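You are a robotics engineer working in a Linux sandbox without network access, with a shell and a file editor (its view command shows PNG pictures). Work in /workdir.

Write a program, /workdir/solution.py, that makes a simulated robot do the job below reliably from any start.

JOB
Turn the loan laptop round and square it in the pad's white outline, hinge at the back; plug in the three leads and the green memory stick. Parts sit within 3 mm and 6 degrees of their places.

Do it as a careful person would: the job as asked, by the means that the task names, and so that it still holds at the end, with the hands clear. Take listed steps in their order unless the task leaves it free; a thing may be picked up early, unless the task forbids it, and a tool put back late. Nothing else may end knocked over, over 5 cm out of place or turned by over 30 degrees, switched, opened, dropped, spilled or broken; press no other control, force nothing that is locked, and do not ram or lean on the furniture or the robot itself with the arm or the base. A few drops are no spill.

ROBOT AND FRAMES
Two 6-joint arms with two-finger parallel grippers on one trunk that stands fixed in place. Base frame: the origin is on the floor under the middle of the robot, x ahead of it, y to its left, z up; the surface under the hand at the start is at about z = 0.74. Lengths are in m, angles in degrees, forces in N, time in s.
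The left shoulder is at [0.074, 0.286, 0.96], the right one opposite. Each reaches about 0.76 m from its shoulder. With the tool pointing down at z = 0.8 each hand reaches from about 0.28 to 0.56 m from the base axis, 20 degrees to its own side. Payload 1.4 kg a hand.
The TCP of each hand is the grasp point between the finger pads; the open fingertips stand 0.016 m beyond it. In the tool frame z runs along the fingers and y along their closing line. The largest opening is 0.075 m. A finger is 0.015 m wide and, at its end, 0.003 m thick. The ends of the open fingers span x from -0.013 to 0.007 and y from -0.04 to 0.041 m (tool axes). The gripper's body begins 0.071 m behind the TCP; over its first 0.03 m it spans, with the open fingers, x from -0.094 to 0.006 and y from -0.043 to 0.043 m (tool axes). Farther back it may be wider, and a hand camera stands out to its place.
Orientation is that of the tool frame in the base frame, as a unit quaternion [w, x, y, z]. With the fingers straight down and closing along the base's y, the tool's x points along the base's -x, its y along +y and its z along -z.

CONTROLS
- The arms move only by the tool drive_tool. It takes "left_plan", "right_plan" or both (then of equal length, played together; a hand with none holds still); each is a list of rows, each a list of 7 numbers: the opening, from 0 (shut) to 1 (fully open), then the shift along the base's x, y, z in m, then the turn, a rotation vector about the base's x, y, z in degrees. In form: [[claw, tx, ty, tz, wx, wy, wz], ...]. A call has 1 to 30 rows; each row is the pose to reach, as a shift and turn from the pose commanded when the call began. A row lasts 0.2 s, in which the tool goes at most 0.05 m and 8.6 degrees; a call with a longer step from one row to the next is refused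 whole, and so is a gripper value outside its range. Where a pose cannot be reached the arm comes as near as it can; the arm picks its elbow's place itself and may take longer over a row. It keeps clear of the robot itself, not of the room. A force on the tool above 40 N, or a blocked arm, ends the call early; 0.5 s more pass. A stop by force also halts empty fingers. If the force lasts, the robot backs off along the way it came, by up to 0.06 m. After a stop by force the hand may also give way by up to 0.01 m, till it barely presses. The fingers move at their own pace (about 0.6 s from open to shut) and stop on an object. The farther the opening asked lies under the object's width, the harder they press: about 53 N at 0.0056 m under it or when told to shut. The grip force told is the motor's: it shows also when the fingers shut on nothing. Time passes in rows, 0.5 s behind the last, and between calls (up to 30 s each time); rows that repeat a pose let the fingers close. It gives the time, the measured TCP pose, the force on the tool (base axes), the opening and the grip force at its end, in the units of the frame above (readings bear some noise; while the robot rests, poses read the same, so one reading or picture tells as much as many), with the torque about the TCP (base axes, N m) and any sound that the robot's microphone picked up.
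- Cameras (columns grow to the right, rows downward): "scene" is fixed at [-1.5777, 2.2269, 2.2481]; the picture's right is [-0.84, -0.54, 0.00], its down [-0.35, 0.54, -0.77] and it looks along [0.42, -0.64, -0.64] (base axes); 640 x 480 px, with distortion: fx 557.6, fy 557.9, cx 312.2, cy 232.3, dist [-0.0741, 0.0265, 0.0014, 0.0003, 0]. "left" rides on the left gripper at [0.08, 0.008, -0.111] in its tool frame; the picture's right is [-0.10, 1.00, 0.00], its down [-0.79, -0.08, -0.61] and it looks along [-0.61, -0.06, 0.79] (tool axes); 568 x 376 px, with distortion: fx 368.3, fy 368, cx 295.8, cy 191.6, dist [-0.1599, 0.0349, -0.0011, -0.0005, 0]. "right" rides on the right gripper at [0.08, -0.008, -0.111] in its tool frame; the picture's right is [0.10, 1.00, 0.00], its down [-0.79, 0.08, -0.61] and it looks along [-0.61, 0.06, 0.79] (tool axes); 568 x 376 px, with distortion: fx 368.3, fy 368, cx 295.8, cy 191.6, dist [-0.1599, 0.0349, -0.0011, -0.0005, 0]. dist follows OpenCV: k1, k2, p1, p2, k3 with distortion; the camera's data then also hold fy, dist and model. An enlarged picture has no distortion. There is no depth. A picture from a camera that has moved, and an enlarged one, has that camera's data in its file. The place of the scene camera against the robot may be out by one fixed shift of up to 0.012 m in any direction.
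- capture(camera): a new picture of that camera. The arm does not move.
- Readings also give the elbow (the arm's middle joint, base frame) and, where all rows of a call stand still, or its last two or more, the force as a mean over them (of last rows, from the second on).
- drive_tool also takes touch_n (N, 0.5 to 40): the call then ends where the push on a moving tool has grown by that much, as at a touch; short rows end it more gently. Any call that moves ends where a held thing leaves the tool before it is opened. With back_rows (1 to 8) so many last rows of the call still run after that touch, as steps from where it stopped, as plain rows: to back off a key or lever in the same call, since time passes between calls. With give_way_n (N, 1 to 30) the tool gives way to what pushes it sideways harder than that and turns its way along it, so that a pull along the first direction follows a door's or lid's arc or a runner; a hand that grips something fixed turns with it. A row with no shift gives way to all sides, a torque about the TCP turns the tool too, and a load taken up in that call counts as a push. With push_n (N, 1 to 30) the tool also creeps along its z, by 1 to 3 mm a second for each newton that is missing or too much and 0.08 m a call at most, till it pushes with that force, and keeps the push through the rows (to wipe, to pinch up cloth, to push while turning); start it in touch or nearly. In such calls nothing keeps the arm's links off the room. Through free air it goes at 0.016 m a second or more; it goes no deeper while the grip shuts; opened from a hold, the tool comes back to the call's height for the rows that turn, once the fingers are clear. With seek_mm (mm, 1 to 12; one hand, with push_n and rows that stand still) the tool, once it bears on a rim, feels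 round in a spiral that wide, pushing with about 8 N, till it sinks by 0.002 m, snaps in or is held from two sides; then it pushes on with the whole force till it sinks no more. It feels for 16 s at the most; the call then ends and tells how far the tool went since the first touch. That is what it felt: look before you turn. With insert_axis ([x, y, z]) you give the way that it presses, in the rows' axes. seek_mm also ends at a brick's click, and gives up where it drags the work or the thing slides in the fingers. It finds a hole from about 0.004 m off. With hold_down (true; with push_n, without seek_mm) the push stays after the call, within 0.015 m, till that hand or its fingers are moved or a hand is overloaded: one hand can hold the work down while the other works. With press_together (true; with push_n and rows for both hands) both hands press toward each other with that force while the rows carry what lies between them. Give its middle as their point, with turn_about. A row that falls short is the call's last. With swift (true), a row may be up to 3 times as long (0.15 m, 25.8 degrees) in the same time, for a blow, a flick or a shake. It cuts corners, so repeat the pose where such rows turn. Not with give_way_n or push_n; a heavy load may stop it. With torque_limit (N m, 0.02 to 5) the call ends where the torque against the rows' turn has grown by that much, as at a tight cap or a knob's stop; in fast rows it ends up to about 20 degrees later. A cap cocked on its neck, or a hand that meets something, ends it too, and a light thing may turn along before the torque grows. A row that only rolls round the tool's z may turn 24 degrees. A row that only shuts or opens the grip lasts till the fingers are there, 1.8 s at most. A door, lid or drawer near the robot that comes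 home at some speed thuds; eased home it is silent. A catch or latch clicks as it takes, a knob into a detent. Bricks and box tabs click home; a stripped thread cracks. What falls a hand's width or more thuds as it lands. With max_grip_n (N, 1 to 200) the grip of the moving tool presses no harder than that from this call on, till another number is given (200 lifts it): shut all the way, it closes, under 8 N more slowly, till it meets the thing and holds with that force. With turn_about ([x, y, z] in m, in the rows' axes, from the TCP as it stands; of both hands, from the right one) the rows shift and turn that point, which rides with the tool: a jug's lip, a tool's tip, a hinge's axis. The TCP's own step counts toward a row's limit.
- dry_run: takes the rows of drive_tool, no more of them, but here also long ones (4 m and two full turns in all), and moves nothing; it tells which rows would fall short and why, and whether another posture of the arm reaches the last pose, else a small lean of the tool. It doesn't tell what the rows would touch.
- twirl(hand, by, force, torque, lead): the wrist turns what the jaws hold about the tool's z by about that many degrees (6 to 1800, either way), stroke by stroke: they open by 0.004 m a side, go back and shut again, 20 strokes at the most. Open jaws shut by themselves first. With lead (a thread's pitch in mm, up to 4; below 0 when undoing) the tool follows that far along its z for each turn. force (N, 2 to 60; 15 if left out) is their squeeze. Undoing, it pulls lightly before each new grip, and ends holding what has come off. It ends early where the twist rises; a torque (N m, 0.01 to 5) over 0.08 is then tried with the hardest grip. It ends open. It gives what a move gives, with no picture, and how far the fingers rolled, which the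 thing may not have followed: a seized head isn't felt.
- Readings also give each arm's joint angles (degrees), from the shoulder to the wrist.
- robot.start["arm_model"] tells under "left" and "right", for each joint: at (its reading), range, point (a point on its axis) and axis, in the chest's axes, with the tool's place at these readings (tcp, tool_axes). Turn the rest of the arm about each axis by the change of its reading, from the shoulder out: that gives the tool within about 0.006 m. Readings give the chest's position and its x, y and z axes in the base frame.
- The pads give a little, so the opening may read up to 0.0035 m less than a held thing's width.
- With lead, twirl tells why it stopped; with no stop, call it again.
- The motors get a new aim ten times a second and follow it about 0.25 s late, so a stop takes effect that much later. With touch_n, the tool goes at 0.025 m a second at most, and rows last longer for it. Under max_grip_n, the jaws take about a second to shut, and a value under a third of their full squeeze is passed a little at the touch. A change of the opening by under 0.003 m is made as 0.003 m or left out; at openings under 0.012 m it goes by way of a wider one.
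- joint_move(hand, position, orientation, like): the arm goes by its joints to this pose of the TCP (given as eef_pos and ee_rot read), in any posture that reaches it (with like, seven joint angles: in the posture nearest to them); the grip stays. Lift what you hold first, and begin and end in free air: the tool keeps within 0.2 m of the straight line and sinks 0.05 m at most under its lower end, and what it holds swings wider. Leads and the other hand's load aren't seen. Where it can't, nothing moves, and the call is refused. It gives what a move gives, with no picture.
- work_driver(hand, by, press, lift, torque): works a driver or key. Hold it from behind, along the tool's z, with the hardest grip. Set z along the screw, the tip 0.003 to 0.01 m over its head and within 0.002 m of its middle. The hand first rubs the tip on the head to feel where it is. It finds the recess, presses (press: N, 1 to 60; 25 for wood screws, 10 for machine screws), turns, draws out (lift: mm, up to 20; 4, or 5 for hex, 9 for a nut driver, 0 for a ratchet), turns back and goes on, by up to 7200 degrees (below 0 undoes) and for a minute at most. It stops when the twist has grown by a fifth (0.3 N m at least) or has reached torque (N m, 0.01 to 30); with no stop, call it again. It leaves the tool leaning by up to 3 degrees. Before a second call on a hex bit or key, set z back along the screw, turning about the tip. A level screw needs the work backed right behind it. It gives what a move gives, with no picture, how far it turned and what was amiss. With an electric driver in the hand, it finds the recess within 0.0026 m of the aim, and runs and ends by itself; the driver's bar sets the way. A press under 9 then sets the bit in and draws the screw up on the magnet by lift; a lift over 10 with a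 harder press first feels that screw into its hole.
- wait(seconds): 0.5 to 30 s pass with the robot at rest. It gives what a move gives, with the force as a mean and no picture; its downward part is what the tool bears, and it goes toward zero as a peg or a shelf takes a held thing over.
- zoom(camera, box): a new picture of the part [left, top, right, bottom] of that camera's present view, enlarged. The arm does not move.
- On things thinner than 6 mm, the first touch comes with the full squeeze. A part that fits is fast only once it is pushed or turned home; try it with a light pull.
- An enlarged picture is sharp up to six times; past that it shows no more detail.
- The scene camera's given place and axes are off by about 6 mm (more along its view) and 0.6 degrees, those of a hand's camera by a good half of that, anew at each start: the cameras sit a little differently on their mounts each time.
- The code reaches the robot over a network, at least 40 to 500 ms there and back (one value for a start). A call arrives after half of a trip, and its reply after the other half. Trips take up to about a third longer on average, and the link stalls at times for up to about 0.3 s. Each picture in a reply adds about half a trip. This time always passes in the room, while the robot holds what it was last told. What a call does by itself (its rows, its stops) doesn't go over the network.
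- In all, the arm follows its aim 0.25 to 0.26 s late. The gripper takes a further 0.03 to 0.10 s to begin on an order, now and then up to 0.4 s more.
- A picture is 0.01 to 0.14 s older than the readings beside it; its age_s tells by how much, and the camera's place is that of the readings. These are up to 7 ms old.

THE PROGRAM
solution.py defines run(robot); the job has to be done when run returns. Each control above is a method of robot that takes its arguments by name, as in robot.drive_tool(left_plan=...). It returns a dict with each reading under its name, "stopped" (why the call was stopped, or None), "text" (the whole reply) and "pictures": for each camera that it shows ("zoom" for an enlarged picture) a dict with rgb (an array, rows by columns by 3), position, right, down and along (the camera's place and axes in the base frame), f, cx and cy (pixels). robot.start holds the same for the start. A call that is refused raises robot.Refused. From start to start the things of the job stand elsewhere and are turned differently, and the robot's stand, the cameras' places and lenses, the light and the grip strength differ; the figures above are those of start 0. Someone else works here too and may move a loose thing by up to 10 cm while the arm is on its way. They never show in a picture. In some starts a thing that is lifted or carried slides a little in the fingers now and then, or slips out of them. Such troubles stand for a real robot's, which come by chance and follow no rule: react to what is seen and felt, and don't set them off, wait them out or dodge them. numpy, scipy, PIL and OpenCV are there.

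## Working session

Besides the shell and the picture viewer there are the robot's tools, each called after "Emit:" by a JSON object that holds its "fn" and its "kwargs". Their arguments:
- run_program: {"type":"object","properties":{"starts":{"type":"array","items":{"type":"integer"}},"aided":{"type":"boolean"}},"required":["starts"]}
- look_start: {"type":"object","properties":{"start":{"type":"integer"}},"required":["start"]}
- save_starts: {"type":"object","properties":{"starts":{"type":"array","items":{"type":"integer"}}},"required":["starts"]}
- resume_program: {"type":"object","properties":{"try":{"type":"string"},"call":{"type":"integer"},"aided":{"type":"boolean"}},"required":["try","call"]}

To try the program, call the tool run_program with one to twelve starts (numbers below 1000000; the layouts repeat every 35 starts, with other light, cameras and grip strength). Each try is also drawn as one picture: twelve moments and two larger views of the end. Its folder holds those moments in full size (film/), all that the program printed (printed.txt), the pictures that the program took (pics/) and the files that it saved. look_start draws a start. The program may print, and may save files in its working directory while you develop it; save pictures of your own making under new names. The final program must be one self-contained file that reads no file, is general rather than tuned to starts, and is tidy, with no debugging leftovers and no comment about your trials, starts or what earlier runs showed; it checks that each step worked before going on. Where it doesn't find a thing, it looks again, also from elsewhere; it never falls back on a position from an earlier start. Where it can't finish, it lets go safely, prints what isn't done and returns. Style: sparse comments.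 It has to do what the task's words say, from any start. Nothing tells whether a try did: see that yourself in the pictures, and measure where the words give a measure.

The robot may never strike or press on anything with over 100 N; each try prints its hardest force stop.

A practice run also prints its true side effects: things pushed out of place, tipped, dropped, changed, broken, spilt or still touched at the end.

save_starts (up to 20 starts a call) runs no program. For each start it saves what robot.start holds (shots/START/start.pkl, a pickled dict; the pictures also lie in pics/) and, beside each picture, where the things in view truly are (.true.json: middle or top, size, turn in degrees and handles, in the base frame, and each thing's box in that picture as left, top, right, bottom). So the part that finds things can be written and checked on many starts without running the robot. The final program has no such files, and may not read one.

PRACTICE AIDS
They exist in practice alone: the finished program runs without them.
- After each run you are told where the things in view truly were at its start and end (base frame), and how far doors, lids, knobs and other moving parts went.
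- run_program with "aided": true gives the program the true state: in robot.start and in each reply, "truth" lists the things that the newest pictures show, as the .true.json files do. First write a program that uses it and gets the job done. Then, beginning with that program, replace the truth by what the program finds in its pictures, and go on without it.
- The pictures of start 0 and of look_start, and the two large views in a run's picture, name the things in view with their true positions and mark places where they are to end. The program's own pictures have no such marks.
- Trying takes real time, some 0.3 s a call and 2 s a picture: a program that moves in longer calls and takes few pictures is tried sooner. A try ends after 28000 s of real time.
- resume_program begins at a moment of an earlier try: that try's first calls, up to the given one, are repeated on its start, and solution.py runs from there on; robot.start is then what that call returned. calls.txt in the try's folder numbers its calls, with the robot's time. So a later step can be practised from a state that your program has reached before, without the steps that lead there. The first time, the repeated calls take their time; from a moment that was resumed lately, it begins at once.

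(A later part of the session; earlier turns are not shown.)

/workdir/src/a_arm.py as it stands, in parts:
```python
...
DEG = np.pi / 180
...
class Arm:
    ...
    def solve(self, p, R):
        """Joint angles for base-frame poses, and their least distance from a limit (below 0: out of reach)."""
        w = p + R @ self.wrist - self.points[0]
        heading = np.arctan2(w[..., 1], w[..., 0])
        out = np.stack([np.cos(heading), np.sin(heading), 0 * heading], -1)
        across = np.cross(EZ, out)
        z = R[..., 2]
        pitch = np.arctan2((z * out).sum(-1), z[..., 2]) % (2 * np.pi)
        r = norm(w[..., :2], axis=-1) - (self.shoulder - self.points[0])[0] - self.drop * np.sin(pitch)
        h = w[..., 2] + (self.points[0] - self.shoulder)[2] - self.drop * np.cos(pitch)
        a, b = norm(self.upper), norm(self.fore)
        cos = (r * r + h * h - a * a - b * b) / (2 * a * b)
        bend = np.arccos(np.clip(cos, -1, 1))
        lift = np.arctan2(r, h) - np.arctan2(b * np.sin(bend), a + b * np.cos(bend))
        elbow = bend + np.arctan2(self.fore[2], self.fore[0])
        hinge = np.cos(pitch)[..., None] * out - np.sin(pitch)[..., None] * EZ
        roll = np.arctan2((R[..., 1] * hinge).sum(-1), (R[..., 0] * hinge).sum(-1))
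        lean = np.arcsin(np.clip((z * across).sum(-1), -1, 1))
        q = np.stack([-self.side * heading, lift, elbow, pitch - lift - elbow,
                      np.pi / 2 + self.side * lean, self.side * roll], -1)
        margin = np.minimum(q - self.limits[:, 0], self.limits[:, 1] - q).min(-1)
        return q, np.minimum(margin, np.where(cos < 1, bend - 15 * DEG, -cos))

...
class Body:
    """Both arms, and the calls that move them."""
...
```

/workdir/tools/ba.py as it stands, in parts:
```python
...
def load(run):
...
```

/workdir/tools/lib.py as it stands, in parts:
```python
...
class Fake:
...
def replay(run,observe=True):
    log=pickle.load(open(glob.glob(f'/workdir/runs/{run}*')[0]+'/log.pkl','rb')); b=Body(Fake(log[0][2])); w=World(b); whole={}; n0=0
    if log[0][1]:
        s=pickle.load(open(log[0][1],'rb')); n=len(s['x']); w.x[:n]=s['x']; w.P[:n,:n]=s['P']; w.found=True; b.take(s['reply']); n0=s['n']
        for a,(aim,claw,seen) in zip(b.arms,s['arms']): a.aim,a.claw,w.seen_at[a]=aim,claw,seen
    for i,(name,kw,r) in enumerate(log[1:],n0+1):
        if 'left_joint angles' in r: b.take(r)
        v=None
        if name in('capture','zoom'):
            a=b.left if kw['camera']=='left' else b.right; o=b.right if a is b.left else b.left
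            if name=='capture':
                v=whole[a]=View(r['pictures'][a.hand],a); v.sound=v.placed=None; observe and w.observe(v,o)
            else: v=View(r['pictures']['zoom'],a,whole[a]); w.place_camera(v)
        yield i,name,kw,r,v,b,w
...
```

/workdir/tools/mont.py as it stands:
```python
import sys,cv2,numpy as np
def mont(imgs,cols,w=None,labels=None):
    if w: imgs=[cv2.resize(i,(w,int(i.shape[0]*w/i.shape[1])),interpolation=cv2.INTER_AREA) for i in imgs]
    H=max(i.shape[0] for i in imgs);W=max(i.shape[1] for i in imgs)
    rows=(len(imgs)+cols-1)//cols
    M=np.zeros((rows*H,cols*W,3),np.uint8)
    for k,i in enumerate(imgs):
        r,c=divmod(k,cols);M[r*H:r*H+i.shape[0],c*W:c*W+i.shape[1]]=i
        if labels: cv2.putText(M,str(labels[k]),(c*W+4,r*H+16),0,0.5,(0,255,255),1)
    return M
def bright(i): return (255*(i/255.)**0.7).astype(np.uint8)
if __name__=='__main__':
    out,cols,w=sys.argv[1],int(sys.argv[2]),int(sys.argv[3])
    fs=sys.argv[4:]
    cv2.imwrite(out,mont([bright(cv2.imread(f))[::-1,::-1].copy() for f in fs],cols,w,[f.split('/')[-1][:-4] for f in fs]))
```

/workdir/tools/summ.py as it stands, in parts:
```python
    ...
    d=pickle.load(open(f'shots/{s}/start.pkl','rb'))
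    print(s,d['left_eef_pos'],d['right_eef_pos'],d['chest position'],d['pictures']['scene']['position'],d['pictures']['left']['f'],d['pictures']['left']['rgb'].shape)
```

```bash
cd /workdir; ./sh 031_start96 1 3000 'creep\|  F ' | grep -v ' F \|fit' | cut -c1-110 | awk '/stroke.*False/{printf "%s%s ", substr($3,1,1), $4; next} {print}' | head -130
```

```text
7 look left 1 1 0 lap [ 1.8 175.9] 51.4 true ([ 1., 174.], 52.0)
10 look right 1 1 0 lap [ 1.6 175.3] 51.4 true ([ 1., 174.], 52.0)
16 stroke left 29 130.0 True
19 look left 0 0 0 lap [-37.1 126.7] 28.7 true ([-37., 129.], 29.0)
22 look left 1 1 0 lap [-36.8 128.8] 29.4 true ([-37., 129.], 29.0)
27 stroke left 105 156.0 True
30 look left 1 1 0 lap [-7.8 24.6] 5.1 true ([-8., 24.], 5.0)
35 stroke left 105 34.8 True
38 look left 1 1 0 lap [-6.8 -1.3] -0.0 true ([-7., -1.], 0.0)
41 look left 1 1 0 lap [-6.7 -0.8] 0.1 true ([-7., -1.], 0.0)
l12 r12 l17 l11 r11 53 stroke right 55 1.1 True
56 look right 1 1 0 lap [-7.1 -0. ] 0.0 true ([-7., -1.], 0.0)
59 look right 1 1 0 lap [-6.4 -0.3] -0.0 true ([-7., -1.], 0.0)
l12 r12 l15 l11 r11 l6 r6 l18 l23 l0 r0 77 stroke left 39 1.0 True
80 look left 0 1 0 lap [-8.3 -0.3] -0.0 true ([-9., -1.], 0.0)
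83 look left 1 1 0 lap [-8.4 -0.6] 0.1 true ([-9., -1.], 0.0)
86 look left 1 1 0 lap [-8.2 -0.8] 0.1 true ([-9., -1.], 0.0)
98 stroke right 64 3.9 True
101 look right 1 1 0 lap [-7.1 7.2] 0.6 true ([-8., 7.], 1.0)
104 look right 1 1 0 lap [-7.1 7.1] 0.7 true ([-8., 7.], 1.0)
115 stroke left 99 7.6 True
118 look left 1 1 0 lap [-5.8 -1.1] -0.5 true ([-6., -1.], 0.0)
121 look left 1 1 0 lap [-5.6 -1.1] -0.6 true ([-6., -1.], 0.0)
l8 r8 l9 r9 l5 r5 l2 r2 137 stroke right 70 1.2 True
140 look right 1 1 0 lap [-5.3 0.8] -0.2 true ([-6., 1.], 0.0)
l13 r13 l16 l10 r10 l19 154 stroke left 82 0.9 True
157 look left 1 1 0 lap [-4.9 0.7] 0.1 true ([-6., -0.], 0.0)
l16 l12 r12 l9 r9 174 stroke left 95 0.8 True
177 look left 1 1 0 lap [-4.4 -0.8] -0.2 true ([-5., -1.], 0.0)
177 TROUBLE
181 look right 1 1 0 lap [-4.5 -0.6] -0.2 true ([-5., -1.], 0.0)
l11 r11 l8 r8 l14 r14 l15 l3 r3 198 stroke right 73 0.8 True
201 look right 1 1 0 lap [-4.2 1.2] 0.2 true ([-5., 1.], 0.0)
l15 l12 r12 218 stroke left 105 1.5 True
221 look left 1 1 0 lap [-4. -0.6] -0.1 true ([-5., -1.], 0.0)
l11 r11 l14 r14 l8 r8 234 stroke right 73 0.7 True
237 look right 1 1 0 lap [-4.4 -0.2] -0.1 true ([-5., -1.], 0.0)
240 look right 1 1 0 lap [-4. -0.5] -0.2 true ([-5., -1.], 0.0)
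l9 r9 l3 r3 l0 r0 l8 r8 l14 r14 266 stroke right 79 0.7 True
269 look right 1 1 0 lap [-3.9 2.4] 0.7 true ([-4., 2.], 1.0)
272 look right 1 1 0 lap [-3.8 2.1] 0.7 true ([-4., 2.], 1.0)
l18 l21 l15 286 stroke left 105 2.1 True
289 look left 1 1 0 lap [-3.3 -0.3] 0.2 true ([-4., -0.], 0.0)
293 TROUBLE
297 look right 1 1 0 lap [-3.3 -0.1] 0.1 true ([-4., -0.], 0.0)
l15 l12 r12 l23 l24 l9 r9 l6 r6 l2 r2 l5 r5 l18 318 stroke left 29 0.6 True
321 look left 1 1 0 lap [-3.9 -0.1] -0.3 true ([-5., -0.], 0.0)
324 look left 1 1 0 lap [-4.2 -0.4] -0.3 true ([-5., -0.], 0.0)
l9 r9 l12 r12 l6 r6 l5 r5 l15 l2 r2 l19 347 stroke right 66 0.8 True
350 look right 1 1 0 lap [-4.3 0.2] -0.3 true ([-5., -0.], 0.0)
l9 r9 l13 r13 l6 r6 l15 l3 r3 l0 r0 l19 l22 l25 372 stroke left 51 1.6 True
375 look left 1 1 0 lap [-7.1 -0.4] 0.5 true ([-8., -0.], 1.0)
378 look left 1 1 0 lap [-7.1 -0.4] 0.6 true ([-8., -0.], 1.0)
l14 r14 381 TROUBLE
384 look right 1 1 0 lap [-7.2 -0.3] 0.5 true ([-8., -0.], 1.0)
l15 l14 r14 l11 r11 l8 r8 l5 r5 l2 r2 403 stroke left 105 1.3 True
406 look left 1 1 0 lap [-6.9 -1.1] 0.4 true ([-8., -1.], 1.0)
l14 r14 l15 l11 r11 l18 423 stroke right 64 1.3 True
426 look right 1 1 0 lap [-6.8 5.6] 0.8 true ([-7., 6.], 1.0)
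429 look right 1 1 0 lap [-6.4 5.6] 0.8 true ([-7., 6.], 1.0)
l15 441 stroke left 102 6.8 True
444 look left 1 1 0 lap [-6.6 -0.8] -0.2 true ([-7., -0.], 0.0)
l8 r8 l15 l14 r14 462 stroke right 73 1.1 True
465 look right 1 1 0 lap [-6.5 0.6] 0.1 true ([-7., -0.], 0.0)
468 look right 1 1 0 lap [-6.3 0.5] 0.2 true ([-7., -0.], 0.0)
l15 l19 l12 r12 l21 485 stroke left 105 1.0 True
488 look left 1 1 0 lap [-5.9 0.2] 0.1 true ([-7., -0.], 0.0)
l12 r12 l15 l18 l22 l10 r10 l6 r6 l3 r3 l0 501 TROUBLE
504 look right 1 1 0 lap [-5.9 0.2] 0.1 true ([-7., -0.], 0.0)
l12 r12 l15 l19 l6 r6 l9 r9 l3 r3 l22 l0 r0 524 stroke left 34 0.9 True
527 look left 1 1 0 lap [-7.7 0. ] -0.3 true ([-8., -0.], 0.0)
l15 l21 l18 546 stroke right 79 1.3 True
549 look right 1 1 0 lap [-7.6 0.7] 0.0 true ([-8., 1.], 0.0)
l9 r9 l7 r7 l4 r4 565 stroke left 92 1.2 True
568 look left 1 1 0 lap [-7.1 0.1] -0.0 true ([-8., -0.], 0.0)
l12 r12 l9 r9 l15 l6 r6 l18 l21 l0 r0 l4 r4 591 stroke left 89 1.1 True
594 look left 1 1 0 lap [-6.5 -1. ] -0.0 true ([-7., -1.], 0.0)
597 look left 1 1 0 lap [-6.6 -1.2] -0.1 true ([-7., -1.], 0.0)
l11 r11 l12 r12 l8 r8 604 TROUBLE
607 look right 1 1 0 lap [-6.5 -1.2] -0.1 true ([-7., -1.], 0.0)
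l11 r11 l8 r8 l12 r12 621 stroke right 67 1.1 True
624 look right 1 1 0 lap [-6.5 0. ] -0.0 true ([-7., -0.], 0.0)
627 look right 1 1 0 lap [-6.3 -0.2] -0.0 true ([-7., -0.], 0.0)
l12 r12 l15 l11 r11 l6 r6 l20 l23 l3 r3 645 stroke left 42 1.0 True
648 look left 1 1 0 lap [-10.5 -0.8] 0.2 true ([-11., -0.], 1.0)
659 stroke left 92 5.1 True
662 look left 1 1 0 lap [-9.3 -6. ] 0.3 true ([-10., -6.], 1.0)
673 stroke right 61 9.8 True
676 look right 1 1 0 lap [-7.3 6.1] 0.7 true ([-8., 6.], 1.0)
679 look right 1 1 0 lap [-7.1 6. ] 0.8 true ([-8., 6.], 1.0)
691 stroke left 96 5.4 True
694 look left 1 1 0 lap [-6.7 -0.2] 0.6 true ([-7., -0.], 1.0)
697 look left 1 1 0 lap [-6.9 -0.3] 0.6 true ([-7., -0.], 1.0)
l15 l14 r14 l9 r9 l3 r3 l8 r8 718 stroke left 106 1.3 True
721 look left 1 1 0 lap [-6.9 -1.1] 0.4 true ([-7., -1.], 1.0)
l15 l14 r14 l11 r11 736 stroke right 64 1.3 True
739 look right 1 1 0 lap [-5.3 4.6] 1.0 true ([-6., 5.], 1.0)
742 look right 1 1 0 lap [-5.2 4.6] 1.1 true ([-6., 5.], 1.0)
l18 753 stroke left 101 4.8 True
756 look left 1 1 0 lap [-3.9 0.1] 0.1 true ([-5., -0.], 0.0)
759 look left 1 1 0 lap [-3.9 0.2] 0.2 true ([-5., -0.], 0.0)
l15 l12 r12 l18 l21 765 TROUBLE
768 look right 1 1 0 lap [-4. 0.3] 0.1 true ([-5., -0.], 0.0)
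l15 l19 l12 r12 l21 788 stroke left 104 0.7 True
791 look left 1 1 0 lap [-3.4 -0. ] 0.1 true ([-5., -0.], 0.0)
l12 r12 l15 l18 l6 r6 l22 l9 r9 l25 808 stroke left 28 0.6 True
811 look left 1 1 0 lap [-5.4 -0. ] -0.4 true ([-6., -0.], 0.0)
l9 r9 l6 r6 l12 r12 l15 l3 r3 l0 r0 l18 l21 831 stroke left 52 2.1 True
834 look left 1 1 0 lap [-8.3 -0.2] 0.3 true ([-9., -0.], 1.0)
842 stroke right 61 4.2 True
845 look right 1 1 0 lap [-7.4 3.5] 0.5 true ([-8., 3.], 1.0)
848 look right 1 1 0 lap [-7.7 3.4] 0.7 true ([-8., 3.], 1.0)
863 stroke left 98 3.2 True
866 look left 1 1 0 lap [-6.5 0.6] 0.2 true ([-7., 1.], 0.0)
l15 l19 l12 r12 881 stroke left 105 1.1 True
884 look left 1 1 0 lap [-6.2 -0.4] -0.1 true ([-7., -0.], 0.0)
l12 r12 l9 r9 l8 r8 l17 892 TROUBLE
895 look right 1 1 0 lap [-6.4 -0.2] -0.2 true ([-7., -0.], 0.0)
l12 r12 l9 r9 l6 r6 l3 r3 l2 r2 l15 l18 914 stroke left 48 1.0 True
917 look left 1 1 0 lap [-8. -0.5] 0.2 true ([-9., -0.], 0.0)
933 stroke left 89 3.8 True
936 look left 1 1 0 lap [-6.8 -4.1] 0.5 true ([-8., -4.], 0.0)
l12 r12 947 stroke right 57 4.3 True
950 look right 1 1 0 lap [-7. 0.4] 0.1 true ([-7., -0.], 0.0)
953 look right 1 1 0 lap [-6.5 0.1] 0.1 true ([-7., -0.], 0.0)
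l12 r12 l9 r9 l15 l18 l6 r6 l3 r3 l21 l2 r2 973 stroke right 58 1.0 True
976 look right 1 1 0 lap [-5.7 2.6] -0.1 true ([-6., 3.], 0.0)
l12 989 stroke left 89 2.9 True
992 look left 1 1 0 lap [-4.8 -1.4] -0.1 true ([-5., -2.], 0.0)
995 look left 1 1 0 lap [-4.8 -1.7] -0.1 true ([-5., -2.], 0.0)
```

```bash
cd /workdir; ls -la runs/031_start96 | head; cat > /tmp/t.py <<'E'
from lib import *
import collections,re
log=pickle.load(open('/workdir/runs/031_start96/log.pkl','rb'))
C=collections.Counter()
for i,(name,kw,r) in enumerate(log):
    if name=='dry_run':
        if 40<i<50: print(i,list(kw),r['text'][:600])
        C[re.sub(r'[-\d.]+','#',r['text'])[:300]]+=1
    elif any('out of reach' in k for k in r): print(i,name,[(k,r[k]) for k in r if 'out of reach' in k],r['left_eef_pos'],r['left_joint angles'])
for k,v in C.most_common(6): print(v,k)
b=Body(Fake(log[0][2])); print(b.left.limits/DEG, b.left.points[0])
E
./py /tmp/t.py
```

```text
total 119256
drwxr-xr-x  4 agent agent      4096 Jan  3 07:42 .
drwxr-xr-x 90 agent agent      4096 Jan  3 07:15 ..
-rw-r--r--  1 agent agent     37026 Jan  1  1970 calls.txt
drwxr-xr-x  2 agent agent      4096 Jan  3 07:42 film
-rw-r--r--  1 agent agent   1004140 Jan  1  1970 film.png
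-rw-r--r--  1 agent agent   2671393 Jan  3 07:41 fits0.png
-rw-r--r--  1 agent agent    290801 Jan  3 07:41 fits1.png
-rw-r--r--  1 agent agent 108963084 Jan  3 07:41 log.pkl
-rw-r--r--  1 agent agent         5 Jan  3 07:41 pairs.pkl
42 ['left_plan'] left hand would fall short: row 1, 2, 3 (row 1: the arm would meet the robot's body; short by 0.005 m and 1.0 degrees; another posture of the arm reaches the last pose)
44 ['right_plan'] right hand would fall short: row 1, 2, 3 (row 1: the arm would meet the robot's body; short by 0.024 m and 3.0 degrees; no clear posture reaches the last pose from here; it does with the tool turned by [-14.0, 4.0, -1.0] degrees about the base axes)
45 ['left_plan'] left hand would fall short: row 1, 2, 3 (row 1: the arm would meet the robot's body; short by 0.118 m and 17.0 degrees; another posture of the arm reaches the last pose)
46 ['left_plan'] left hand would fall short: row 1, 2, 3 (row 1: the arm would meet the robot's body; short by 0.166 m and 25.0 degrees; another posture of the arm reaches the last pose)
47 ['right_plan'] right hand would fall short: row 1, 2, 3 (row 1: the arm would meet the robot's body; short by 0.021 m and 3.0 degrees; no clear posture reaches the last pose from here; it does with the tool turned by [-14.0, 4.0, -1.0] degrees about the base axes)
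48 ['right_plan'] every row is in reach
291 drive_tool [('left hand out of reach, approached as far as the arm can', "row 7 (row 7: the arm would meet the robot's body; short by 0.008 m and 0.0 degrees)")] [0.1768, 0.2085, 0.773] [36.6, 18.3, 0.0, 142.4, 31.2, 89.4, 2.6]
228 left hand would fall short: row #, #, # (row #: the arm would meet the robot's body; short by # m and # degrees; another posture of the arm reaches the last pose)
114 right hand would fall short: row #, #, # (row #: the arm would meet the robot's body; short by # m and # degrees; no clear posture reaches the last pose from here; it does with the tool turned by [#, #, #] degrees about the base axes)
73 every row is in reach
37 right hand would fall short: row #, #, # (row #: the arm would meet the robot's body; short by # m and # degrees; another posture of the arm reaches the last pose)
23 left hand would fall short: row #, #, # (row #: the arm would meet the robot's body; short by # m and # degrees; no clear posture reaches the last pose from here; it does with the tool turned by [#, #, #] degrees about the base axes)
10 right hand would fall short: row #, # (row #: the arm would meet the robot's body; short by # m and # degrees; another posture of the arm reaches the last pose)
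[[-148.  173.]
 [ -88.  118.]
 [   2.  175.]
 [ -88.   88.]
 [   2.  178.]
 [-118.  118.]] [0.1 0.3 0.9]
```

```bash
cd /workdir && wc -l src/* && cat src/e_push.py
```

```text
  243 src/a_arm.py
  379 src/b_view.py
  185 src/b_wparts.py
  206 src/c_world.py
  162 src/d_look.py
  177 src/e_push.py
  396 src/f_plug.py
   62 src/z_main.py
 1810 total


def slide(pose, twist, length):
    """The laptop's pose after a push of this length; the twist is in its own frame."""
    turn = twist[..., 2] * length
    way, angle = length * np.sinc(turn / (2 * np.pi)), pose[..., 2] + turn / 2
    cos, sin = np.cos(angle) * way, np.sin(angle) * way
    return pose + np.stack([cos * twist[..., 0] - sin * twist[..., 1], sin * twist[..., 0] + cos * twist[..., 1], turn], -1)


def carried(pose, P):
    """Points of the laptop, seen from above, for many poses at once."""
    cos, sin = np.cos(pose[..., 2]), np.sin(pose[..., 2])
    return pose[..., :2] + np.stack([cos * P[..., 0] - sin * P[..., 1], sin * P[..., 0] + cos * P[..., 1]], -1)


def misfit(pose):
    return norm(pose[..., :2], axis=-1) + 0.2 * np.abs(wrap(pose[..., 2]))


class Pusher:
    """Moves the laptop by pushing at its sides with shut fingers."""

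    GYRATION, FRICTION, HEIGHT, STAND_OFF = 0.155, 5.5, 0.0065, 0.016
    TILTS = (0.13, 0.2, 0.35, 0.47, 0.53, 0.585, 0.635), (-15, -3, 0, 11, 21, 32, 42)

    def __init__(self, eyes):
        self.eyes, self.body, self.world = eyes, eyes.body, eyes.world
        rows = []
        for axis, sign, share, slant in itertools.product((0, 1), (-1, 1), np.linspace(-1, 1, 9), (0, -0.2, 0.2)):
            out = sign * np.eye(3)[axis]
            contact = out * HALF[axis] + np.eye(3)[1 - axis] * share * (HALF[1 - axis] - 0.028)
            force = rz(slant) @ -out
            spin = np.cross(contact, force)[2] / self.GYRATION ** 2
            speed = -(force + spin * np.cross(EZ, contact)) @ out
            rows.append((contact, out, force * self.FRICTION / np.hypot(1, spin * self.GYRATION),
                         np.r_[force[:2], spin] / speed, np.full(3, abs(slant))))
        self.contact, self.out, self.force, self.twist, slants = np.array(rows).transpose(1, 0, 2)
        self.slanted, self.effort = slants[:, 0] > 0, 1.15

    def strain(self, arm, tip):
        """How far the arm has to stretch to these places; infinite where the hand may not go."""
        base = tip + self.world.x[:2]
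        r = norm(base - arm.points[0, :2], axis=-1)
        clear = (base[..., 0] > 0.185) & (arm.side * base[..., 1] > -0.15) & (tip[..., 0] < 0.2) & (tip[..., 1] > -0.235)
        return np.where(clear & (r > self.TILTS[0][0]) & (r < self.TILTS[0][-1]), r, np.inf)

    def plan(self, pose, barred, depth=4, width=40):
        """The first stroke (arm, contact, length) of the best series that a beam search finds."""
        poses, costs, firsts, best = pose[None], np.zeros(1), None, (np.inf, None)
        fee = min(0.07 * misfit(pose), 0.012)
        plugged = np.any([part.home & (norm((self.contact - part.port)[:, :2], axis=1) < 0.02) for part in self.world.parts], 0)
        for _ in range(depth):
            lengths = np.minimum(misfit(poses), 0.13)[:, None, None] * np.array([0.15, 0.3, 0.45, 0.6, 0.8, 1.0, 1.2])
            start = poses[:, None, None]
            end, half = (slide(start, self.twist[:, None], lengths * share) for share in (1, 0.5))
            tips = carried(start, (self.contact + self.STAND_OFF * self.out)[:, None]), carried(end, self.contact[:, None])
            strains = np.array([np.maximum(*(self.strain(arm, tip) for tip in tips)) for arm in self.body.arms])
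            strains[:, :, plugged] = np.inf
            if firsts is None:
                for arm, contact in barred:
                    strains[self.body.arms.index(arm), :, norm(self.contact - contact, axis=1) < 0.01] = np.inf
            cost = costs[:, None, None] + fee + lengths * (0.15 + 0.06 * self.slanted[:, None] + 0.3 * np.maximum(
                strains.min(0).clip(0, 1) - 0.55, 0)) + 3 * (self.trespass(half) + self.trespass(end))
            cost[np.isinf(strains.min(0))] = np.inf
            total = (cost + misfit(end)).ravel()
            order = np.argsort(total)[:8 * width]
            cells = np.round(end.reshape(-1, 3)[order] * [1, 1, 0.2] / min(0.12 * misfit(pose), 0.02))
            order = order[np.sort(np.unique(cells, axis=0, return_index=True)[1])][:width]
            order = order[np.isfinite(total[order])]
            if not len(order):
                break
            n, k, m = np.unravel_index(order, cost.shape)
            firsts = ([firsts[i] for i in n] if firsts else
                      [(self.body.arms[strains[:, 0, i, j].argmin()], i, lengths[0, 0, j]) for i, j in zip(k, m)])
            poses, costs = end[n, k, m], cost[n, k, m]
            best = min(best, (total[order[0]], firsts[0]), key=lambda item: item[0])
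        if best[1] is None:
            raise Trouble('no side of the laptop is in reach')
        return best[1]

    @staticmethod
    def trespass(pose):
        """How far the laptop would stand toward the leaflet, the plugs or the table's edges."""
        cos, sin = np.abs(np.cos(pose[..., 2])), np.abs(np.sin(pose[..., 2]))
        x, y, a, b = pose[..., 0], pose[..., 1], HALF[0] * cos + HALF[1] * sin, HALF[0] * sin + HALF[1] * cos
        return sum(np.maximum(over, 0) for over in (x + a - 0.235, -0.215 - y + b, -0.225 - x + a, y + b - 0.44))

    def hand_at(self, arm, tip):
        """Tool axes for working at this place: in the arm's own plane, leaning out as far as it needs."""
        way = self.world.to_base(tip)[:2] - arm.points[0, :2]
        return facing(np.arctan2(way[1], way[0]), np.interp(norm(way), *self.TILTS) * DEG)

    def touching(self, arm, k, pose, gap=0.0, rise=0.0):
        """Joint angles with the fingers at contact k of a laptop at this pose, and the force for sliding it."""
        contact, out = from_laptop(pose, self.contact[k]), rz(pose[2]) @ self.out[k]
        R = self.hand_at(arm, contact + self.STAND_OFF * out)
        flank = (FINGER @ R.T @ -out).max()
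        tip = contact + (gap + flank) * out + (self.HEIGHT + rise) * EZ
        force = rz(pose[2]) @ self.force[k] - 0.6 * norm(self.force[k]) * max(R[:, 2] @ out, 0) * EZ
        return self.world.reach(arm, tip, R), force

    def stroke(self, arm, k, length):
        """Carry out one push; tells whether the hand could go there."""
        body, world, pose = self.body, self.world, self.world.laptop
        along = lambda s, **offsets: self.touching(arm, k, slide(pose, self.twist[k], s), **offsets)
        try:
            above, beside = (along(0, gap=self.STAND_OFF - 0.004, rise=rise)[0] for rise in (0.045, 0))
            end = along(length + 0.005)[0]
        except Trouble:
            return False
        self.eyes.rest(self.eyes.other(arm))
        if not body.can_go(arm, above, beside, end):
            return False
        arm.claw = 0.0
        self.eyes.travel(arm, above, (above + beside) / 2, beside)
        if world.tip(arm)[2] > LID - 0.006:
            return True
        q, force = along(0, gap=-0.002)
        body.play({arm: arm.ramp(q + arm.lead(q, q - arm.q) + arm.load(0.35 * force), 3)}, hold=2)
        if length > 0.02 or misfit(slide(pose, self.twist[k], length)) > 0.06:
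            length = self.sweep(arm, k, pose, length - 0.003)
        else:
            length = self.nudge(arm, k, pose, force, length)
        clear = [along(length, gap=gap, rise=rise)[0] for gap, rise in ((0.012, 0.002), (0.016, 0.02), (0.016, 0.05))]
        body.go(arm, *clear, hold=0)
        world.expect_laptop(slide(pose, self.twist[k], length), 0.001 + 0.12 * length)
        return True

    def sweep(self, arm, k, pose, length):
        """Slide the laptop along in one move, and learn what force that takes; gives how far it went."""
        steps = np.r_[np.linspace(0, length, 3 + int(length / 0.01)), length + 0.008]
        path = [self.touching(arm, k, slide(pose, self.twist[k], s)) for s in steps]
        aims = [q + arm.load(self.effort * force, q) + arm.lead(q, ahead - q) for (q, force), (ahead, _) in zip(path, path[1:])]
        self.body.play({arm: arm.ramp(aims[0], 2) + aims[1:]}, hold=1)
        end = slide(pose, self.twist[k], length)
        short = (self.world.tip(arm) - self.world.tip(arm, path[-2][0])) @ rz(end[2]) @ self.out[k]
        if self.world.tip(arm)[2] < LID - 0.008:
            self.effort = np.clip(self.effort + np.clip(12 * short, -0.1, 0.1), 0.9, 1.8)
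        return length - np.clip(short, -0.02, 0.03)

    def nudge(self, arm, k, pose, force, length):
        """Tap the laptop along in steps that shrink toward the end; gives how far it went."""
        inward = rz(pose[2]) @ -self.out[k]
        way = rz(pose[2]) @ (self.twist[k] * [1, 1, 0] + self.twist[k, 2] * np.cross(EZ, self.contact[k]))
        rest, start, gone, strength = arm.aim, None, 0.0, 0.6 * self.effort
        for _ in range(45):
            aim = rest + arm.step(gone * way)
            self.body.play({arm: [aim + arm.load(strength * force), aim]}, hold=1, swift=True)
            start = self.world.tip(arm) if start is None else start
            step = (self.world.tip(arm) - start) @ inward - gone
            gone += step
            left = length - gone
            if left < max(0.0003, 0.4 * step):
                break
            pace = 0.2 if left > 0.004 else 0.12
            strength += pace if step < 0.1 * left else pace / 3 if step < 0.3 * left else -0.2 if step > 0.8 * left else 0
            strength = min(strength, 2.4 * self.effort, 15 / norm(force))
        return gone

    def squared(self, within):
        pose = self.world.laptop
        return norm(pose[:2]) < within and abs(pose[2]) < within / 0.14

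    def square(self):
        """Push until the laptop stands in the outline."""
        barred = []
        for _ in range(45):
            if self.squared(0.0012):
                return
            arm, k, length = self.plan(self.world.laptop, barred)
            if self.stroke(arm, k, length):
                barred = []
                self.eyes.survey(arm, max(0.001, 0.05 * misfit(self.world.laptop)))
            else:
                barred.append((arm, self.contact[k]))
        raise Trouble('the laptop would not settle in the outline')
```

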